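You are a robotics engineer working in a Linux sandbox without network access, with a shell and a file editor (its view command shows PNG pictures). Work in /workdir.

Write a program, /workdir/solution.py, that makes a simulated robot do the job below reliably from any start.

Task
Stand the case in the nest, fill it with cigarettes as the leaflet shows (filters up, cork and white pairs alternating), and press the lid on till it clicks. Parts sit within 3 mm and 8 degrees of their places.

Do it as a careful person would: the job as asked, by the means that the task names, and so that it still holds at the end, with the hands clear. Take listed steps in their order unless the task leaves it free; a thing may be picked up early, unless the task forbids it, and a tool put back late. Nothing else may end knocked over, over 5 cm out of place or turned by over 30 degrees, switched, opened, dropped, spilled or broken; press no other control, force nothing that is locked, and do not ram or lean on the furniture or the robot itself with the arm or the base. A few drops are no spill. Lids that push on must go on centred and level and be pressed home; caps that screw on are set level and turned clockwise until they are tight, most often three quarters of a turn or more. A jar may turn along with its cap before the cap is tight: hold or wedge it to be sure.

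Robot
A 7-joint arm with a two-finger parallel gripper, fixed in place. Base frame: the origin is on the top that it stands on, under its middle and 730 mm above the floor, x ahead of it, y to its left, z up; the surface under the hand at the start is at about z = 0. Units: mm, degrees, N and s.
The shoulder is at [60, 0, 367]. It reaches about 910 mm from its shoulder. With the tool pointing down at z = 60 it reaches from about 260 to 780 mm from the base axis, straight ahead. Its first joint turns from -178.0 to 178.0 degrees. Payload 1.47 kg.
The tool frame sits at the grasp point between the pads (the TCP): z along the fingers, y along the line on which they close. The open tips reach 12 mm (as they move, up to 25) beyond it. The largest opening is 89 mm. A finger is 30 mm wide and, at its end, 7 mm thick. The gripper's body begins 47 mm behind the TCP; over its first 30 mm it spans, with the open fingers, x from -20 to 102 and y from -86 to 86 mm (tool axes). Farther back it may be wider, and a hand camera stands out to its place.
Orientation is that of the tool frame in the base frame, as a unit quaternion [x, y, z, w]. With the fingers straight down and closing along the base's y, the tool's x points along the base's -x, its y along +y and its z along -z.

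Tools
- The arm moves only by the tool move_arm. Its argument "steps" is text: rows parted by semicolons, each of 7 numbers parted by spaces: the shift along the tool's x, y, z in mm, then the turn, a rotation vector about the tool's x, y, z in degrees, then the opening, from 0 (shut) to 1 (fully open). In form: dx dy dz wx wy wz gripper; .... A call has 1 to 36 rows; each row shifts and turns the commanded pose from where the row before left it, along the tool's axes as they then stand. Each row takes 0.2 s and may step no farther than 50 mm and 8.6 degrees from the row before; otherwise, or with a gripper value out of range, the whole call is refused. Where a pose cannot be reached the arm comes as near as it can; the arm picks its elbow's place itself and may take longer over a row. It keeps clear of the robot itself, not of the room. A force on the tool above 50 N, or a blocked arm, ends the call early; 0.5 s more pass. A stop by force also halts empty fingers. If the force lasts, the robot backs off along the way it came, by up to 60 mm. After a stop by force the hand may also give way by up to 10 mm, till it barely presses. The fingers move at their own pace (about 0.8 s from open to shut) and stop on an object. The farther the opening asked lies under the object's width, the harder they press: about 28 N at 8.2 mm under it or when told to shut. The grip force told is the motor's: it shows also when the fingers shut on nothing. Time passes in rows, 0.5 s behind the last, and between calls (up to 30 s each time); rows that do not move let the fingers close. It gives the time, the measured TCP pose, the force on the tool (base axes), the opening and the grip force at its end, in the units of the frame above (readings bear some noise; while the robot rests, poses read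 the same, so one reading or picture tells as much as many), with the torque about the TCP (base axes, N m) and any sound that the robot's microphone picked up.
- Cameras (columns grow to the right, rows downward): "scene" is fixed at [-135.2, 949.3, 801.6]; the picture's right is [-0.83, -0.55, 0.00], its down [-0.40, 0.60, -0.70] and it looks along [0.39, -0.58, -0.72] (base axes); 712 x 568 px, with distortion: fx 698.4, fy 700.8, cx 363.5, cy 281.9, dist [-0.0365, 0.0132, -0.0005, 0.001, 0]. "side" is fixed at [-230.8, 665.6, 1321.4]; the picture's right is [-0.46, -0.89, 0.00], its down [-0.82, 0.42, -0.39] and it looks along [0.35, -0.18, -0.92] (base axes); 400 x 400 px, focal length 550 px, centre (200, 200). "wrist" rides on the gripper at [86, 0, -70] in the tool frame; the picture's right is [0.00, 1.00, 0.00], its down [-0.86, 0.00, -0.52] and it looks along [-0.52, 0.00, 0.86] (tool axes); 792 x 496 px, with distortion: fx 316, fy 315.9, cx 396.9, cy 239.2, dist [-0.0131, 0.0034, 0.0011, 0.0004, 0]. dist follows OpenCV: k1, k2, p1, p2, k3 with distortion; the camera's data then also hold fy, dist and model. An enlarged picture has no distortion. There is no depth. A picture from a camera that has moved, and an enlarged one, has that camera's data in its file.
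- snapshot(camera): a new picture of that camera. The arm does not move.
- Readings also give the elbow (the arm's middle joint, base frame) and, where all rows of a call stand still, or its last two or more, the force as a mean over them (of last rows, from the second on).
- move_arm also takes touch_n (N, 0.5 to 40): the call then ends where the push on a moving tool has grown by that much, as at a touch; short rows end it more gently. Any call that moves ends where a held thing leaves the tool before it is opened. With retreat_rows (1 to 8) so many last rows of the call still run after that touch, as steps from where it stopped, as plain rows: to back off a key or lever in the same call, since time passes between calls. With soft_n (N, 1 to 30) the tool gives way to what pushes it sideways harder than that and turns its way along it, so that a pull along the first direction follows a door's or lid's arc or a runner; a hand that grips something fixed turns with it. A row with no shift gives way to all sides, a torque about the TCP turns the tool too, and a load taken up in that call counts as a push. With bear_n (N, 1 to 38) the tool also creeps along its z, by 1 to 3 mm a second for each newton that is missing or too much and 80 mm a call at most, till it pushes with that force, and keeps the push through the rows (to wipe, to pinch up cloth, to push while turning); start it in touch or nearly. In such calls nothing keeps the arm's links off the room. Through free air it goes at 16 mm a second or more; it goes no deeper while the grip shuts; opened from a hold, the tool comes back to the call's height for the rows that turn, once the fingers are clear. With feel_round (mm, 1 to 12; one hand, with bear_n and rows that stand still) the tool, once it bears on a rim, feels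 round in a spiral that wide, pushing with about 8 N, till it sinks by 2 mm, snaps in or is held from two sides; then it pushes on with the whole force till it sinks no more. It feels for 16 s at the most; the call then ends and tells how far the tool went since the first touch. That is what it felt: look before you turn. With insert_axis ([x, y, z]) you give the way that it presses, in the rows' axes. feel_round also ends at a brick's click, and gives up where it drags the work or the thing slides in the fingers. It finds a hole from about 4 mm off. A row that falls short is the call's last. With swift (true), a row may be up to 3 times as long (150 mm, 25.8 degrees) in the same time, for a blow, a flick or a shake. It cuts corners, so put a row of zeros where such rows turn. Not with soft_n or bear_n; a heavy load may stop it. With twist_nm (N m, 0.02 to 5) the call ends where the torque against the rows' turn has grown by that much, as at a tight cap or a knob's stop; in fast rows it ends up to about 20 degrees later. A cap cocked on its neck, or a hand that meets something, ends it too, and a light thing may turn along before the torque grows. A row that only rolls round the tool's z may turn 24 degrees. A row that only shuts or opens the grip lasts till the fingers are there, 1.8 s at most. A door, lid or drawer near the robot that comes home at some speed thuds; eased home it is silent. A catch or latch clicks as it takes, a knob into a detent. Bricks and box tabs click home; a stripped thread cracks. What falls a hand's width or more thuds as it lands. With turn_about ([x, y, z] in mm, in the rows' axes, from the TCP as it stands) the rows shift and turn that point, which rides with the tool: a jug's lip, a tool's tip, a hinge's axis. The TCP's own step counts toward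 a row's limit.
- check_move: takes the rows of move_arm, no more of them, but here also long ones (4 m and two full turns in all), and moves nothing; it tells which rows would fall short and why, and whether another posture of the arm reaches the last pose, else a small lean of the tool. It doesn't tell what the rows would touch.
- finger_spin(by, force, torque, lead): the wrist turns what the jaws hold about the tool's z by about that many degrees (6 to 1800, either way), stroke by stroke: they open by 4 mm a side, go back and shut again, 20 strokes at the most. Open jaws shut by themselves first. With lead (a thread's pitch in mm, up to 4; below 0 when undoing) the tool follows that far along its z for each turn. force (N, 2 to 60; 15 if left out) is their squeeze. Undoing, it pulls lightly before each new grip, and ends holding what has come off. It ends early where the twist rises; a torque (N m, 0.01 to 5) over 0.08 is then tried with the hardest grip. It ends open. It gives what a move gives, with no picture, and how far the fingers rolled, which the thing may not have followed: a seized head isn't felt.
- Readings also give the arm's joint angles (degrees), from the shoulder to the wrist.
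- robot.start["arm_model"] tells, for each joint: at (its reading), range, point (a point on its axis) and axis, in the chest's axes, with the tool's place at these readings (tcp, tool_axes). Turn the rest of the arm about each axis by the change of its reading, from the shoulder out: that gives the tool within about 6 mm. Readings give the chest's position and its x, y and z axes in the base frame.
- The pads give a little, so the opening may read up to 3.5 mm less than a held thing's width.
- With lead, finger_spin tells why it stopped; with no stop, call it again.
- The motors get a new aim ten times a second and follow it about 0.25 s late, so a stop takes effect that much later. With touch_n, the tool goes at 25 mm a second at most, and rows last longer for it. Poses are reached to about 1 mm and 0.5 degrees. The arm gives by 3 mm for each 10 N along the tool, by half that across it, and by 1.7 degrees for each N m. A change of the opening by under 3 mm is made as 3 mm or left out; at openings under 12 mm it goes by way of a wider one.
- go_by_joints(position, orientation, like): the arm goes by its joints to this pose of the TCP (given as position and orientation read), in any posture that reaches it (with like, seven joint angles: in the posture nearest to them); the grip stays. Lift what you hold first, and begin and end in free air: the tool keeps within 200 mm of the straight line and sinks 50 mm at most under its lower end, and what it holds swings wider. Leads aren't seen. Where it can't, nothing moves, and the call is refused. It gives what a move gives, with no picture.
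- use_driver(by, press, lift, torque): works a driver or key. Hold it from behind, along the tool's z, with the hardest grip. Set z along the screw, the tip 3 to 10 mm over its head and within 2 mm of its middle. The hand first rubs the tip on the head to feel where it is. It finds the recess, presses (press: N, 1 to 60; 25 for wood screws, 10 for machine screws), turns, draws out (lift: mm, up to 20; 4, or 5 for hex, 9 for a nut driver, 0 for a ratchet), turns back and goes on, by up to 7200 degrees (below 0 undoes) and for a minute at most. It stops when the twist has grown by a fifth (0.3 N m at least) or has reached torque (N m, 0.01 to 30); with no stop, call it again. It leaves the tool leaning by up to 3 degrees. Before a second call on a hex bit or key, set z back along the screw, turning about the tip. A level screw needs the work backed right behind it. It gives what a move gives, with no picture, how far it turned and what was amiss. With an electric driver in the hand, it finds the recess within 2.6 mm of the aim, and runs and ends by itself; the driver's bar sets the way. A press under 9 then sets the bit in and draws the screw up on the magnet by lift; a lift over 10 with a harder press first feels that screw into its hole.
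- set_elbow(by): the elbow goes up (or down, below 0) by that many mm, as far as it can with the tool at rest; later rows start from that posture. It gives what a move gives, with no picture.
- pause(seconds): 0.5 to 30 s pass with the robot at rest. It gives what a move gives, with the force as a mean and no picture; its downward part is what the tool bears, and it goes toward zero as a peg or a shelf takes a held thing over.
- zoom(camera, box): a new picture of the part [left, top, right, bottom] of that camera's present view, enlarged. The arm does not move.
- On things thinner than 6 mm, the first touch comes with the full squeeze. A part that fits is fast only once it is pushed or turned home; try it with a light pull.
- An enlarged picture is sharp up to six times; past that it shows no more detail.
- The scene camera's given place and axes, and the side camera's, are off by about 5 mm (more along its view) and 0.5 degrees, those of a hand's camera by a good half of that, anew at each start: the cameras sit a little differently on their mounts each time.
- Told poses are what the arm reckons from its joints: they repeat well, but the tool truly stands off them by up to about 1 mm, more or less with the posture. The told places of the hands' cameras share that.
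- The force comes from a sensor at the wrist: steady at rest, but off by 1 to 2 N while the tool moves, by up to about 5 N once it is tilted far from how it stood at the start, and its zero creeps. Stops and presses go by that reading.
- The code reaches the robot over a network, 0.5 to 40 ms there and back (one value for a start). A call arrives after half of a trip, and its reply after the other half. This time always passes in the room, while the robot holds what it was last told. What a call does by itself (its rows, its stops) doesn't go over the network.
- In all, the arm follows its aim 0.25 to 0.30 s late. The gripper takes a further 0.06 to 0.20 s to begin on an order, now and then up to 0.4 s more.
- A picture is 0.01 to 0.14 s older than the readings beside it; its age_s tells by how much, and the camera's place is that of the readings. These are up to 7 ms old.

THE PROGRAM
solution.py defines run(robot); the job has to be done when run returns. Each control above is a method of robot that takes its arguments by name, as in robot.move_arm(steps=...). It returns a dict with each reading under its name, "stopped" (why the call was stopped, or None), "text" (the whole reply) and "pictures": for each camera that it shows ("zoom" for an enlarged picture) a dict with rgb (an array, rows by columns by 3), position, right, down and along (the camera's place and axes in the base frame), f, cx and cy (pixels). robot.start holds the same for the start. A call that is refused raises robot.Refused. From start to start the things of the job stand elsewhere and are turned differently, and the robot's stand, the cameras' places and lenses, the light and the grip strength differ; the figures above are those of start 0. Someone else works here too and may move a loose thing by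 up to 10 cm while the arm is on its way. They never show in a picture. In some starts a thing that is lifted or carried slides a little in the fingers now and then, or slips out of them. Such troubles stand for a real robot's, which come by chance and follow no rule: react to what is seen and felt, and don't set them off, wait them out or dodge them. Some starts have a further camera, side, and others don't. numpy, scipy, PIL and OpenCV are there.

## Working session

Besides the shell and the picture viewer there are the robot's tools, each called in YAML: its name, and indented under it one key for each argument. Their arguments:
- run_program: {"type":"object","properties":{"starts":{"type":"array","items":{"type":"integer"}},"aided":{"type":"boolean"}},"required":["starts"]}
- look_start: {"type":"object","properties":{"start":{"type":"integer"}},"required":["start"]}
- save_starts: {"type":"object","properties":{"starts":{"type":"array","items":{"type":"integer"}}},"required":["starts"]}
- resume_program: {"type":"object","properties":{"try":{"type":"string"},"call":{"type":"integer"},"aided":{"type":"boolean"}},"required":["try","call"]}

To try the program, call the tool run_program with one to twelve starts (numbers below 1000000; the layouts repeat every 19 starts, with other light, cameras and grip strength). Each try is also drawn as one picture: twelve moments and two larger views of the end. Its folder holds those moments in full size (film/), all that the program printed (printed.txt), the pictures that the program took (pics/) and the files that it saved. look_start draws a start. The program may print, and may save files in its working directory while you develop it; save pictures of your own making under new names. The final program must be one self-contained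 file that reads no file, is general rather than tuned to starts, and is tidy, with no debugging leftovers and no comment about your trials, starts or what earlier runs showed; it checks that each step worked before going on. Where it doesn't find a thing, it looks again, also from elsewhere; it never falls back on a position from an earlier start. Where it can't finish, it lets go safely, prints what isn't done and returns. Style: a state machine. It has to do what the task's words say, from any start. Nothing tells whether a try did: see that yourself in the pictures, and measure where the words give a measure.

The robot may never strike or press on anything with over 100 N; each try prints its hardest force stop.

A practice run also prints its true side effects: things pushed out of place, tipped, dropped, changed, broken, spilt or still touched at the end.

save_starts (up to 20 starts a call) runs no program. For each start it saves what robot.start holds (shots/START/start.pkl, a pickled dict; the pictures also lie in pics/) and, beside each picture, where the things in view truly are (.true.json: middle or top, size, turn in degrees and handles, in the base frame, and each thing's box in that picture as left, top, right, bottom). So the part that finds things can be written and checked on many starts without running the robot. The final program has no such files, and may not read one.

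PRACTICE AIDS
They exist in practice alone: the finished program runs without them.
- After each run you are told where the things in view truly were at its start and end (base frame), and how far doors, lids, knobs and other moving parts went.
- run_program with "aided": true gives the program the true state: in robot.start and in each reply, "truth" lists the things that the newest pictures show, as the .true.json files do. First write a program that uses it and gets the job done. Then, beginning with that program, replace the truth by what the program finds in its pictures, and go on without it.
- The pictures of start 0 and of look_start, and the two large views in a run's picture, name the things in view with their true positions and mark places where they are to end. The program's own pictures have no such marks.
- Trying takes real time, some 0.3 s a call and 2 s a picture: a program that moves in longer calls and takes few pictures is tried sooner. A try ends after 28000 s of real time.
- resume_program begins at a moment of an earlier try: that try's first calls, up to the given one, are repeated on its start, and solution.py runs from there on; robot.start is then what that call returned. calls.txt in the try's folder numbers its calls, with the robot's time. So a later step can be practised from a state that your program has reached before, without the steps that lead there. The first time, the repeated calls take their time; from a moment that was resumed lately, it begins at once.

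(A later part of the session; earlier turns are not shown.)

View /tmp/m.jpg

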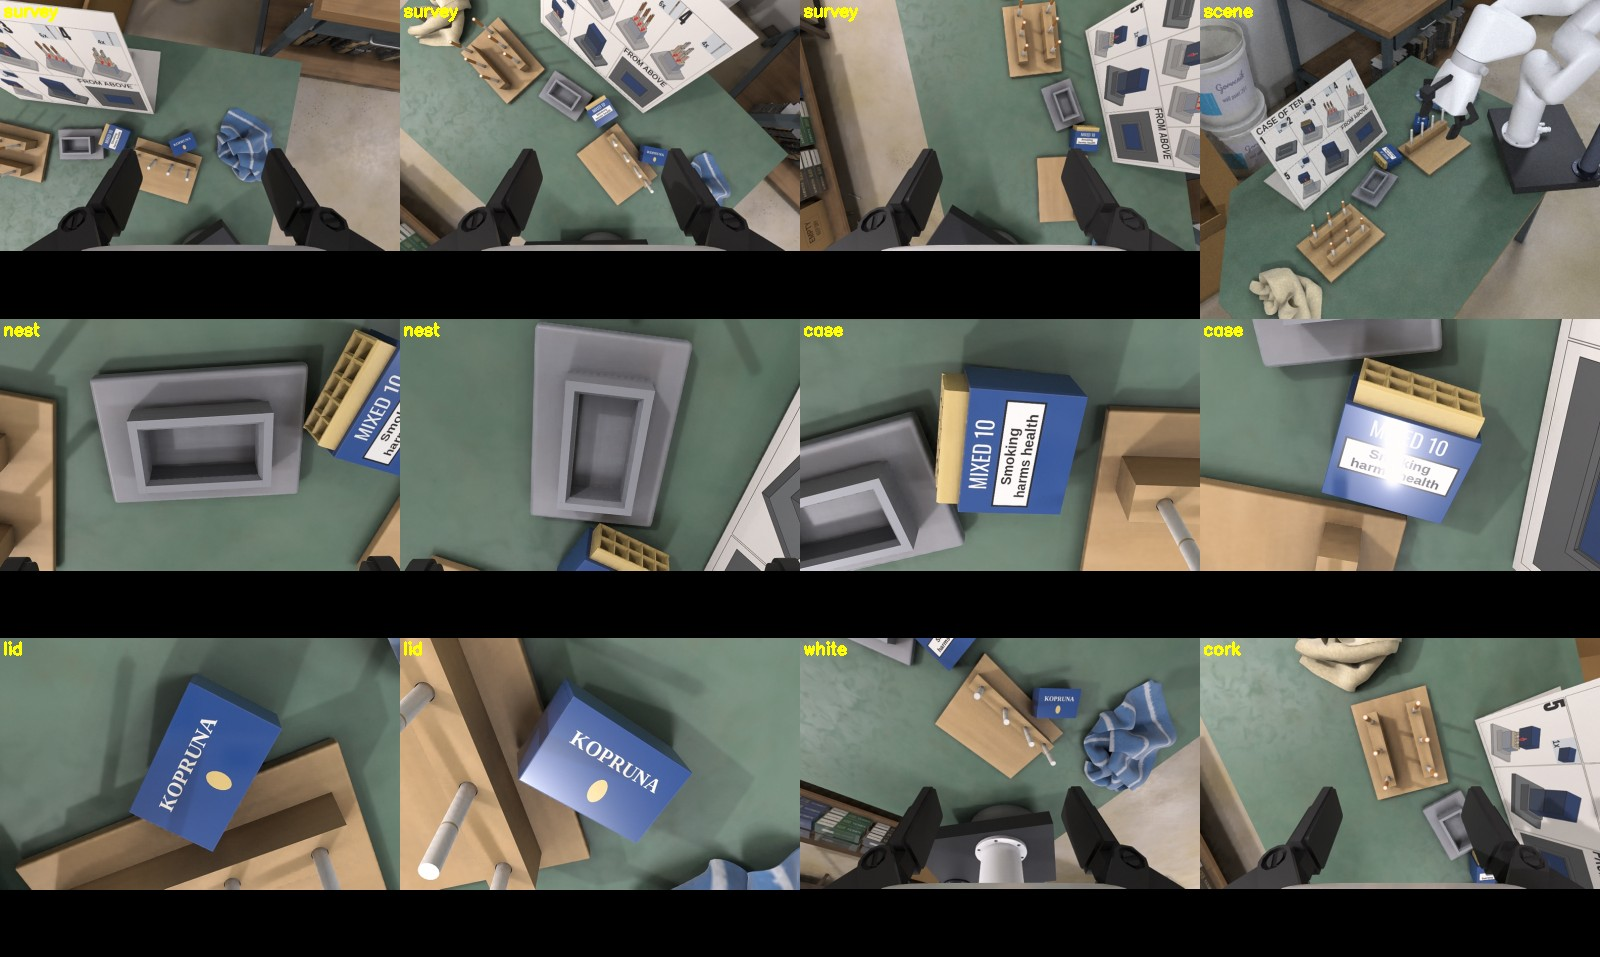

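run_program:
  starts: [0,1,2,3,4,5,7,8,9]
  aided: true

```text
start 0: the program ran to its end; ended at 34 s after 24 calls; force stops 0; side effects: none; picture: runs/009_start0/film.png
truly, at the start (base frame, mm): packing nest middle [264.0, 480.0, 18.0], turned -153.0 degrees; cigarette case middle [237.0, 216.0, 47.0], turned -38.0 degrees; cork-tipped cigarette middle [225.0, 730.0, 61.0], turned 90.0 degrees; cork-tipped cigarette middle [225.0, 675.0, 61.0], turned 90.0 degrees; cork-tipped cigarette middle [225.0, 620.0, 61.0], turned 90.0 degrees; cork-tipped cigarette middle [305.0, 730.0, 61.0], turned 90.0 degrees; cork-tipped cigarette middle [305.0, 675.0, 61.0], turned 90.0 degrees; cork-tipped cigarette middle [305.0, 620.0, 61.0], turned 90.0 degrees; white-tipped cigarette middle [305.0, 275.0, 61.0], turned 90.0 degrees; white-tipped cigarette middle [305.0, 225.0, 61.0], turned 90.0 degrees; white-tipped cigarette middle [305.0, 175.0, 61.0], turned 90.0 degrees; white-tipped cigarette middle [305.0, 125.0, 61.0], turned 90.0 degrees; case lid middle [380.0, 94.0, 18.0], turned -85.0 degrees
truly, at the end (base frame, mm): packing nest middle [264.0, 480.0, 18.0], turned -153.0 degrees; cigarette case middle [237.0, 216.0, 47.0], turned -38.0 degrees; cork-tipped cigarette middle [225.0, 730.0, 61.0], turned 90.0 degrees; cork-tipped cigarette middle [225.0, 675.0, 61.0], turned 90.0 degrees; cork-tipped cigarette middle [225.0, 620.0, 61.0], turned 90.0 degrees; cork-tipped cigarette middle [305.0, 730.0, 61.0], turned 90.0 degrees; cork-tipped cigarette middle [305.0, 675.0, 61.0], turned 90.0 degrees; cork-tipped cigarette middle [305.0, 620.0, 61.0], turned 90.0 degrees; white-tipped cigarette middle [305.0, 275.0, 61.0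], turned 90.0 degrees; white-tipped cigarette middle [305.0, 225.0, 61.0], turned 90.0 degrees; white-tipped cigarette middle [305.0, 175.0, 61.0], turned 90.0 degrees; white-tipped cigarette middle [305.0, 125.0, 61.0], turned 90.0 degrees; case lid middle [380.0, 94.0, 18.0], turned -85.0 degrees; cork tip stand middle [265.0, 675.0, 23.0], turned -90.0 degrees; muslin middle [263.0, 890.0, 22.0], its own corners [[270.0, 926.0, 1.0], [364.0, 922.0, 20.0], [199.0, 890.0, 42.0], [129.0, 906.0, 5.0]], 20% lying open; case leaflet middle [534.0, 347.0, 133.0], turned -88.0 degrees

start 1: the program ran to its end; ended at 35 s after 24 calls; force stops 0; side effects: none; picture: runs/009_start1/film.png
truly, at the start (base frame, mm): packing nest middle [235.0, 339.0, 18.0], turned 83.0 degrees; cigarette case middle [269.0, 160.0, 47.0], turned -79.0 degrees; cork-tipped cigarette middle [218.0, 614.0, 61.0], turned 93.0 degrees; cork-tipped cigarette middle [220.0, 559.0, 61.0], turned 93.0 degrees; cork-tipped cigarette middle [223.0, 504.0, 61.0], turned 93.0 degrees; cork-tipped cigarette middle [298.0, 618.0, 61.0], turned 93.0 degrees; cork-tipped cigarette middle [300.0, 563.0, 61.0], turned 93.0 degrees; cork-tipped cigarette middle [303.0, 508.0, 61.0], turned 93.0 degrees; white-tipped cigarette middle [355.0, 131.0, 61.0], turned 75.0 degrees; white-tipped cigarette middle [342.0, 83.0, 61.0], turned 75.0 degrees; white-tipped cigarette middle [330.0, 35.0, 61.0], turned 75.0 degrees; white-tipped cigarette middle [317.0, -14.0, 61.0], turned 75.0 degrees; case lid middle [390.0, 0.0, 24.0], turned -49.0 degrees; white tip stand middle [297.0, 69.0, 23.0], turned -105.0 degrees; case leaflet middle [563.0, 319.0, 133.0], turned -89.0 degrees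; filter flannel middle [375.0, -153.0, 20.0], its own corners [[363.0, -158.0, 1.0], [298.0, -240.0, 10.0], [328.0, -241.0, 41.0], [498.0, -91.0, 1.0]], 26% lying open
truly, at the end (base frame, mm): packing nest middle [235.0, 339.0, 18.0], turned 83.0 degrees; cigarette case middle [269.0, 160.0, 47.0], turned -79.0 degrees; cork-tipped cigarette middle [218.0, 614.0, 61.0], turned 93.0 degrees; cork-tipped cigarette middle [220.0, 559.0, 61.0], turned 93.0 degrees; cork-tipped cigarette middle [223.0, 504.0, 61.0], turned 93.0 degrees; cork-tipped cigarette middle [298.0, 618.0, 61.0], turned 93.0 degrees; cork-tipped cigarette middle [300.0, 563.0, 61.0], turned 93.0 degrees; cork-tipped cigarette middle [303.0, 508.0, 61.0], turned 93.0 degrees; white-tipped cigarette middle [355.0, 131.0, 61.0], turned 75.0 degrees; white-tipped cigarette middle [342.0, 83.0, 61.0], turned 75.0 degrees; white-tipped cigarette middle [330.0, 35.0, 61.0], turned 75.0 degrees; white-tipped cigarette middle [317.0, -14.0, 61.0], turned 75.0 degrees; case lid middle [390.0, 0.0, 24.0], turned -49.0 degrees; cork tip stand middle [260.0, 561.0, 23.0], turned -87.0 degrees; muslin middle [263.0, 790.0, 22.0], its own corners [[270.0, 826.0, 1.0], [364.0, 822.0, 20.0], [199.0, 790.0, 42.0], [129.0, 806.0, 5.0]], 20% lying open; case leaflet middle [563.0, 319.0, 133.0], turned -89.0 degrees

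start 2: the program ran to its end; ended at 35 s after 24 calls; force stops 0; side effects: none; picture: runs/009_start2/film.png
truly, at the start (base frame, mm): packing nest middle [456.0, 121.0, 18.0], turned -79.0 degrees; cigarette case middle [279.0, -61.0, 47.0], turned -157.0 degrees; cork-tipped cigarette middle [675.0, 357.0, 61.0], turned 45.0 degrees; cork-tipped cigarette middle [636.0, 318.0, 61.0], turned 45.0 degrees; cork-tipped cigarette middle [597.0, 279.0, 61.0], turned 45.0 degrees; cork-tipped cigarette middle [732.0, 301.0, 61.0], turned 45.0 degrees; cork-tipped cigarette middle [693.0, 262.0, 61.0], turned 45.0 degrees; cork-tipped cigarette middle [654.0, 223.0, 61.0], turned 45.0 degrees; white-tipped cigarette middle [410.0, -21.0, 61.0], turned 45.0 degrees; white-tipped cigarette middle [375.0, -57.0, 61.0], turned 45.0 degrees; white-tipped cigarette middle [339.0, -92.0, 61.0], turned 45.0 degrees; white-tipped cigarette middle [304.0, -127.0, 61.0], turned 45.0 degrees; case lid middle [396.0, -136.0, 24.0], turned 19.0 degrees; cork tip stand middle [665.0, 290.0, 23.0], turned -135.0 degrees; case leaflet middle [705.0, -70.0, 133.0], turned -132.0 degrees; white tip stand middle [329.0, -46.0, 23.0], turned -135.0 degrees
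truly, at the end (base frame, mm): packing nest middle [456.0, 121.0, 18.0], turned -79.0 degrees; cigarette case middle [279.0, -61.0, 47.0], turned -157.0 degrees; cork-tipped cigarette middle [675.0, 357.0, 61.0], turned 45.0 degrees; cork-tipped cigarette middle [636.0, 318.0, 61.0], turned 45.0 degrees; cork-tipped cigarette middle [597.0, 279.0, 61.0], turned 45.0 degrees; cork-tipped cigarette middle [732.0, 301.0, 61.0], turned 45.0 degrees; cork-tipped cigarette middle [693.0, 262.0, 61.0], turned 45.0 degrees; cork-tipped cigarette middle [654.0, 223.0, 61.0], turned 45.0 degrees; white-tipped cigarette middle [410.0, -21.0, 61.0], turned 45.0 degrees; white-tipped cigarette middle [375.0, -57.0, 61.0], turned 45.0 degrees; white-tipped cigarette middle [339.0, -92.0, 61.0], turned 45.0 degrees; white-tipped cigarette middle [304.0, -127.0, 61.0], turned 45.0 degrees; case lid middle [396.0, -136.0, 24.0], turned 19.0 degrees; cork tip stand middle [665.0, 290.0, 23.0], turned -135.0 degrees; muslin middle [815.0, 443.0, 22.0], its own corners [[846.0, 464.0, 1.0], [909.0, 395.0, 20.0], [770.0, 489.0, 42.0], [731.0, 550.0, 5.0]], 20% lying open; case leaflet middle [705.0, -70.0, 133.0], turned -132.0 degrees

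start 3: the program ran to its end; ended at 28 s after 20 calls; force stops 0; side effects: none; picture: runs/009_start3/film.png
truly, at the start (base frame, mm): packing nest middle [225.0, 371.0, 18.0], turned 95.0 degrees; cigarette case middle [308.0, 724.0, 47.0], turned 3.0 degrees; cork-tipped cigarette middle [325.0, 120.0, 61.0], turned -90.0 degrees; cork-tipped cigarette middle [325.0, 175.0, 61.0], turned -90.0 degrees; cork-tipped cigarette middle [325.0, 230.0, 61.0], turned -90.0 degrees; cork-tipped cigarette middle [245.0, 120.0, 61.0], turned -90.0 degrees; cork-tipped cigarette middle [245.0, 175.0, 61.0], turned -90.0 degrees; cork-tipped cigarette middle [245.0, 230.0, 61.0], turned -90.0 degrees; white-tipped cigarette middle [249.0, 576.0, 61.0], turned -88.0 degrees; white-tipped cigarette middle [247.0, 626.0, 61.0], turned -88.0 degrees; white-tipped cigarette middle [245.0, 676.0, 61.0], turned -88.0 degrees; white-tipped cigarette middle [243.0, 726.0, 61.0], turned -88.0 degrees; case lid middle [382.0, 612.0, 25.0], turned 79.0 degrees; case leaflet middle [4.0, 440.0, 133.0], turned 95.0 degrees; cork tip stand middle [285.0, 175.0, 23.0], turned 90.0 degrees; white tip stand middle [286.0, 653.0, 23.0], turned 92.0 degrees
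truly, at the end (base frame, mm): packing nest middle [225.0, 371.0, 18.0], turned 95.0 degrees; cigarette case middle [308.0, 724.0, 47.0], turned 3.0 degrees; cork-tipped cigarette middle [325.0, 120.0, 61.0], turned -90.0 degrees; cork-tipped cigarette middle [325.0, 175.0, 61.0], turned -90.0 degrees; cork-tipped cigarette middle [325.0, 230.0, 61.0], turned -90.0 degrees; cork-tipped cigarette middle [245.0, 120.0, 61.0], turned -90.0 degrees; cork-tipped cigarette middle [245.0, 175.0, 61.0], turned -90.0 degrees; cork-tipped cigarette middle [245.0, 230.0, 61.0], turned -90.0 degrees; white-tipped cigarette middle [249.0, 576.0, 61.0], turned -88.0 degrees; white-tipped cigarette middle [247.0, 626.0, 61.0], turned -88.0 degrees; white-tipped cigarette middle [245.0, 676.0, 61.0], turned -88.0 degrees; white-tipped cigarette middle [243.0, 726.0, 61.0], turned -88.0 degrees; case lid middle [382.0, 612.0, 25.0], turned 79.0 degrees; cork tip stand middle [285.0, 175.0, 23.0], turned 90.0 degrees; muslin middle [287.0, -40.0, 22.0], its own corners [[280.0, -76.0, 1.0], [187.0, -72.0, 20.0], [351.0, -40.0, 42.0], [421.0, -56.0, 5.0]], 20% lying open; case leaflet middle [4.0, 440.0, 133.0], turned 95.0 degrees

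start 4: the program ran to its end; ended at 35 s after 24 calls; force stops 0; side effects: none; picture: runs/009_start4/film.png
truly, at the start (base frame, mm): packing nest middle [216.0, 423.0, 18.0], turned 44.0 degrees; cigarette case middle [190.0, 193.0, 47.0], turned -56.0 degrees; cork-tipped cigarette middle [225.0, 730.0, 61.0], turned 90.0 degrees; cork-tipped cigarette middle [225.0, 675.0, 61.0], turned 90.0 degrees; cork-tipped cigarette middle [225.0, 620.0, 61.0], turned 90.0 degrees; cork-tipped cigarette middle [305.0, 730.0, 61.0], turned 90.0 degrees; cork-tipped cigarette middle [305.0, 675.0, 61.0], turned 90.0 degrees; cork-tipped cigarette middle [305.0, 620.0, 61.0], turned 90.0 degrees; white-tipped cigarette middle [305.0, 275.0, 61.0], turned 90.0 degrees; white-tipped cigarette middle [305.0, 225.0, 61.0], turned 90.0 degrees; white-tipped cigarette middle [305.0, 175.0, 61.0], turned 90.0 degrees; white-tipped cigarette middle [305.0, 125.0, 61.0], turned 90.0 degrees; case lid middle [342.0, 76.0, 24.0], turned -163.0 degrees; white tip stand middle [265.0, 200.0, 23.0], turned -90.0 degrees; filter flannel middle [375.0, -53.0, 20.0], its own corners [[363.0, -58.0, 1.0], [298.0, -140.0, 10.0], [328.0, -141.0, 41.0], [498.0, 9.0, 1.0]], 26% lying open; case leaflet middle [545.0, 387.0, 133.0], turned -87.0 degrees
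truly, at the end (base frame, mm): packing nest middle [216.0, 423.0, 18.0], turned 44.0 degrees; cigarette case middle [190.0, 193.0, 47.0], turned -56.0 degrees; cork-tipped cigarette middle [225.0, 730.0, 61.0], turned 90.0 degrees; cork-tipped cigarette middle [225.0, 675.0, 61.0], turned 90.0 degrees; cork-tipped cigarette middle [225.0, 620.0, 61.0], turned 90.0 degrees; cork-tipped cigarette middle [305.0, 730.0, 61.0], turned 90.0 degrees; cork-tipped cigarette middle [305.0, 675.0, 61.0], turned 90.0 degrees; cork-tipped cigarette middle [305.0, 620.0, 61.0], turned 90.0 degrees; white-tipped cigarette middle [305.0, 275.0, 61.0], turned 90.0 degrees; white-tipped cigarette middle [305.0, 225.0, 61.0], turned 90.0 degrees; white-tipped cigarette middle [305.0, 175.0, 61.0], turned 90.0 degrees; white-tipped cigarette middle [305.0, 125.0, 61.0], turned 90.0 degrees; case lid middle [342.0, 76.0, 24.0], turned -163.0 degrees; cork tip stand middle [265.0, 675.0, 23.0], turned -90.0 degrees; muslin middle [263.0, 890.0, 22.0], its own corners [[270.0, 926.0, 1.0], [364.0, 922.0, 20.0], [199.0, 890.0, 42.0], [129.0, 906.0, 5.0]], 20% lying open; case leaflet middle [545.0, 387.0, 133.0], turned -87.0 degrees

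start 5: the program ran to its end; ended at 35 s after 24 calls; force stops 0; side effects: none; picture: runs/009_start5/film.png
truly, at the start (base frame, mm): packing nest middle [504.0, 165.0, 18.0], turned -13.0 degrees; cigarette case middle [365.0, -145.0, 18.0], turned 17.0 degrees; cork-tipped cigarette middle [672.0, 413.0, 61.0], turned 42.0 degrees; cork-tipped cigarette middle [631.0, 377.0, 61.0], turned 42.0 degrees; cork-tipped cigarette middle [590.0, 340.0, 61.0], turned 42.0 degrees; cork-tipped cigarette middle [725.0, 353.0, 61.0], turned 42.0 degrees; cork-tipped cigarette middle [684.0, 317.0, 61.0], turned 42.0 degrees; cork-tipped cigarette middle [643.0, 281.0, 61.0], turned 42.0 degrees; white-tipped cigarette middle [424.0, 41.0, 61.0], turned 38.0 degrees; white-tipped cigarette middle [384.0, 11.0, 61.0], turned 38.0 degrees; white-tipped cigarette middle [345.0, -20.0, 61.0], turned 38.0 degrees; white-tipped cigarette middle [305.0, -50.0, 61.0], turned 38.0 degrees; case lid middle [344.0, 54.0, 29.0], turned -107.0 degrees; case leaflet middle [701.0, -5.0, 133.0], turned -136.0 degrees; white tip stand middle [340.0, 27.0, 23.0], turned -142.0 degrees; cork tip stand middle [658.0, 347.0, 23.0], turned -138.0 degrees
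truly, at the end (base frame, mm): packing nest middle [504.0, 165.0, 18.0], turned -13.0 degrees; cigarette case middle [365.0, -145.0, 18.0], turned 17.0 degrees; cork-tipped cigarette middle [672.0, 413.0, 61.0], turned 42.0 degrees; cork-tipped cigarette middle [631.0, 377.0, 61.0], turned 42.0 degrees; cork-tipped cigarette middle [590.0, 340.0, 61.0], turned 42.0 degrees; cork-tipped cigarette middle [725.0, 353.0, 61.0], turned 42.0 degrees; cork-tipped cigarette middle [684.0, 317.0, 61.0], turned 42.0 degrees; cork-tipped cigarette middle [643.0, 281.0, 61.0], turned 42.0 degrees; white-tipped cigarette middle [424.0, 41.0, 61.0], turned 38.0 degrees; white-tipped cigarette middle [384.0, 11.0, 61.0], turned 38.0 degrees; white-tipped cigarette middle [345.0, -20.0, 61.0], turned 38.0 degrees; white-tipped cigarette middle [305.0, -50.0, 61.0], turned 38.0 degrees; case lid middle [344.0, 54.0, 29.0], turned -107.0 degrees; cork tip stand middle [658.0, 347.0, 23.0], turned -138.0 degrees; muslin middle [815.0, 514.0, 22.0], its own corners [[846.0, 535.0, 1.0], [909.0, 466.0, 20.0], [770.0, 559.0, 42.0], [731.0, 620.0, 5.0]], 20% lying open; case leaflet middle [701.0, -5.0, 133.0], turned -136.0 degrees

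start 7: the program ran to its end; ended at 27 s after 20 calls; force stops 0; side effects: none; picture: runs/009_start7/film.png
truly, at the start (base frame, mm): packing nest middle [269.0, 354.0, 18.0], turned -39.0 degrees; cigarette case middle [217.0, 72.0, 47.0], turned -155.0 degrees; cork-tipped cigarette middle [231.0, 621.0, 61.0], turned 86.0 degrees; cork-tipped cigarette middle [228.0, 566.0, 61.0], turned 86.0 degrees; cork-tipped cigarette middle [224.0, 511.0, 61.0], turned 86.0 degrees; cork-tipped cigarette middle [311.0, 615.0, 61.0], turned 86.0 degrees; cork-tipped cigarette middle [307.0, 560.0, 61.0], turned 86.0 degrees; cork-tipped cigarette middle [304.0, 505.0, 61.0], turned 86.0 degrees; white-tipped cigarette middle [328.0, 166.0, 61.0], turned 82.0 degrees; white-tipped cigarette middle [320.0, 117.0, 61.0], turned 82.0 degrees; white-tipped cigarette middle [313.0, 67.0, 61.0], turned 82.0 degrees; white-tipped cigarette middle [306.0, 18.0, 61.0], turned 82.0 degrees; case lid middle [376.0, 36.0, 24.0], turned -47.0 degrees; cork tip stand middle [267.0, 563.0, 23.0], turned -94.0 degrees
truly, at the end (base frame, mm): packing nest middle [269.0, 354.0, 18.0], turned -39.0 degrees; cigarette case middle [217.0, 72.0, 47.0], turned -155.0 degrees; cork-tipped cigarette middle [231.0, 621.0, 61.0], turned 86.0 degrees; cork-tipped cigarette middle [228.0, 566.0, 61.0], turned 86.0 degrees; cork-tipped cigarette middle [224.0, 511.0, 61.0], turned 86.0 degrees; cork-tipped cigarette middle [311.0, 615.0, 61.0], turned 86.0 degrees; cork-tipped cigarette middle [307.0, 560.0, 61.0], turned 86.0 degrees; cork-tipped cigarette middle [304.0, 505.0, 61.0], turned 86.0 degrees; white-tipped cigarette middle [328.0, 166.0, 61.0], turned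 82.0 degrees; white-tipped cigarette middle [320.0, 117.0, 61.0], turned 82.0 degrees; white-tipped cigarette middle [313.0, 67.0, 61.0], turned 82.0 degrees; white-tipped cigarette middle [306.0, 18.0, 61.0], turned 82.0 degrees; case lid middle [376.0, 36.0, 24.0], turned -47.0 degrees; cork tip stand middle [267.0, 563.0, 23.0], turned -94.0 degrees; muslin middle [263.0, 790.0, 22.0], its own corners [[270.0, 826.0, 1.0], [364.0, 822.0, 20.0], [199.0, 790.0, 42.0], [129.0, 806.0, 5.0]], 20% lying open; case leaflet middle [549.0, 255.0, 133.0], turned -92.0 degrees

start 8: the program ran to its end; ended at 37 s after 24 calls; force stops 0; side effects: none; picture: runs/009_start8/film.png
truly, at the start (base frame, mm): packing nest middle [483.0, 139.0, 18.0], turned -62.0 degrees; cigarette case middle [485.0, -108.0, 18.0], turned 72.0 degrees; cork-tipped cigarette middle [673.0, 349.0, 61.0], turned 44.0 degrees; cork-tipped cigarette middle [633.0, 310.0, 61.0], turned 44.0 degrees; cork-tipped cigarette middle [593.0, 272.0, 61.0], turned 44.0 degrees; cork-tipped cigarette middle [728.0, 291.0, 61.0], turned 44.0 degrees; cork-tipped cigarette middle [689.0, 253.0, 61.0], turned 44.0 degrees; cork-tipped cigarette middle [649.0, 215.0, 61.0], turned 44.0 degrees; white-tipped cigarette middle [406.0, -37.0, 61.0], turned 48.0 degrees; white-tipped cigarette middle [372.0, -74.0, 61.0], turned 48.0 degrees; white-tipped cigarette middle [339.0, -111.0, 61.0], turned 48.0 degrees; white-tipped cigarette middle [305.0, -148.0, 61.0], turned 48.0 degrees; case lid middle [392.0, 30.0, 27.0], turned -102.0 degrees; case leaflet middle [734.0, -43.0, 133.0], turned -135.0 degrees; white tip stand middle [326.0, -66.0, 23.0], turned -132.0 degrees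; cork tip stand middle [661.0, 282.0, 23.0], turned -136.0 degrees
truly, at the end (base frame, mm): packing nest middle [483.0, 139.0, 18.0], turned -62.0 degrees; cigarette case middle [485.0, -108.0, 18.0], turned 72.0 degrees; cork-tipped cigarette middle [673.0, 349.0, 61.0], turned 44.0 degrees; cork-tipped cigarette middle [633.0, 310.0, 61.0], turned 44.0 degrees; cork-tipped cigarette middle [593.0, 272.0, 61.0], turned 44.0 degrees; cork-tipped cigarette middle [728.0, 291.0, 61.0], turned 44.0 degrees; cork-tipped cigarette middle [689.0, 253.0, 61.0], turned 44.0 degrees; cork-tipped cigarette middle [649.0, 215.0, 61.0], turned 44.0 degrees; white-tipped cigarette middle [406.0, -37.0, 61.0], turned 48.0 degrees; white-tipped cigarette middle [372.0, -74.0, 61.0], turned 48.0 degrees; white-tipped cigarette middle [339.0, -111.0, 61.0], turned 48.0 degrees; white-tipped cigarette middle [305.0, -148.0, 61.0], turned 48.0 degrees; case lid middle [392.0, 30.0, 27.0], turned -102.0 degrees; cork tip stand middle [661.0, 282.0, 23.0], turned -136.0 degrees; muslin middle [815.0, 443.0, 22.0], its own corners [[846.0, 464.0, 1.0], [909.0, 395.0, 20.0], [770.0, 489.0, 42.0], [731.0, 550.0, 5.0]], 20% lying open; case leaflet middle [734.0, -43.0, 133.0], turned -135.0 degrees

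start 9: the program ran to its end; ended at 29 s after 20 calls; force stops 0; side effects: none; picture: runs/009_start9/film.png
truly, at the start (base frame, mm): packing nest middle [517.0, 99.0, 18.0], turned 31.0 degrees; cigarette case middle [241.0, -16.0, 43.0], turned 106.0 degrees; cork-tipped cigarette middle [675.0, 357.0, 61.0], turned 45.0 degrees; cork-tipped cigarette middle [636.0, 318.0, 61.0], turned 45.0 degrees; cork-tipped cigarette middle [597.0, 279.0, 61.0], turned 45.0 degrees; cork-tipped cigarette middle [732.0, 301.0, 61.0], turned 45.0 degrees; cork-tipped cigarette middle [693.0, 262.0, 61.0], turned 45.0 degrees; cork-tipped cigarette middle [654.0, 223.0, 61.0], turned 45.0 degrees; white-tipped cigarette middle [422.0, -28.0, 61.0], turned 47.0 degrees; white-tipped cigarette middle [388.0, -65.0, 61.0], turned 47.0 degrees; white-tipped cigarette middle [354.0, -101.0, 61.0], turned 47.0 degrees; white-tipped cigarette middle [321.0, -138.0, 61.0], turned 47.0 degrees; case lid middle [365.0, 46.0, 29.0], turned 50.0 degrees; case leaflet middle [710.0, -40.0, 133.0], turned -138.0 degrees; white tip stand middle [342.0, -56.0, 23.0], turned -133.0 degrees; cork tip stand middle [665.0, 290.0, 23.0], turned -135.0 degrees
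truly, at the end (base frame, mm): packing nest middle [517.0, 99.0, 18.0], turned 31.0 degrees; cigarette case middle [241.0, -16.0, 43.0], turned 106.0 degrees; cork-tipped cigarette middle [675.0, 357.0, 61.0], turned 45.0 degrees; cork-tipped cigarette middle [636.0, 318.0, 61.0], turned 45.0 degrees; cork-tipped cigarette middle [597.0, 279.0, 61.0], turned 45.0 degrees; cork-tipped cigarette middle [732.0, 301.0, 61.0], turned 45.0 degrees; cork-tipped cigarette middle [693.0, 262.0, 61.0], turned 45.0 degrees; cork-tipped cigarette middle [654.0, 223.0, 61.0], turned 45.0 degrees; white-tipped cigarette middle [422.0, -28.0, 61.0], turned 47.0 degrees; white-tipped cigarette middle [388.0, -65.0, 61.0], turned 47.0 degrees; white-tipped cigarette middle [354.0, -101.0, 61.0], turned 47.0 degrees; white-tipped cigarette middle [321.0, -138.0, 61.0], turned 47.0 degrees; case lid middle [365.0, 46.0, 29.0], turned 50.0 degrees; cork tip stand middle [665.0, 290.0, 23.0], turned -135.0 degrees; muslin middle [815.0, 443.0, 22.0], its own corners [[846.0, 464.0, 1.0], [909.0, 395.0, 20.0], [770.0, 489.0, 42.0], [731.0, 550.0, 5.0]], 20% lying open; case leaflet middle [710.0, -40.0, 133.0], turned -138.0 degrees
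```

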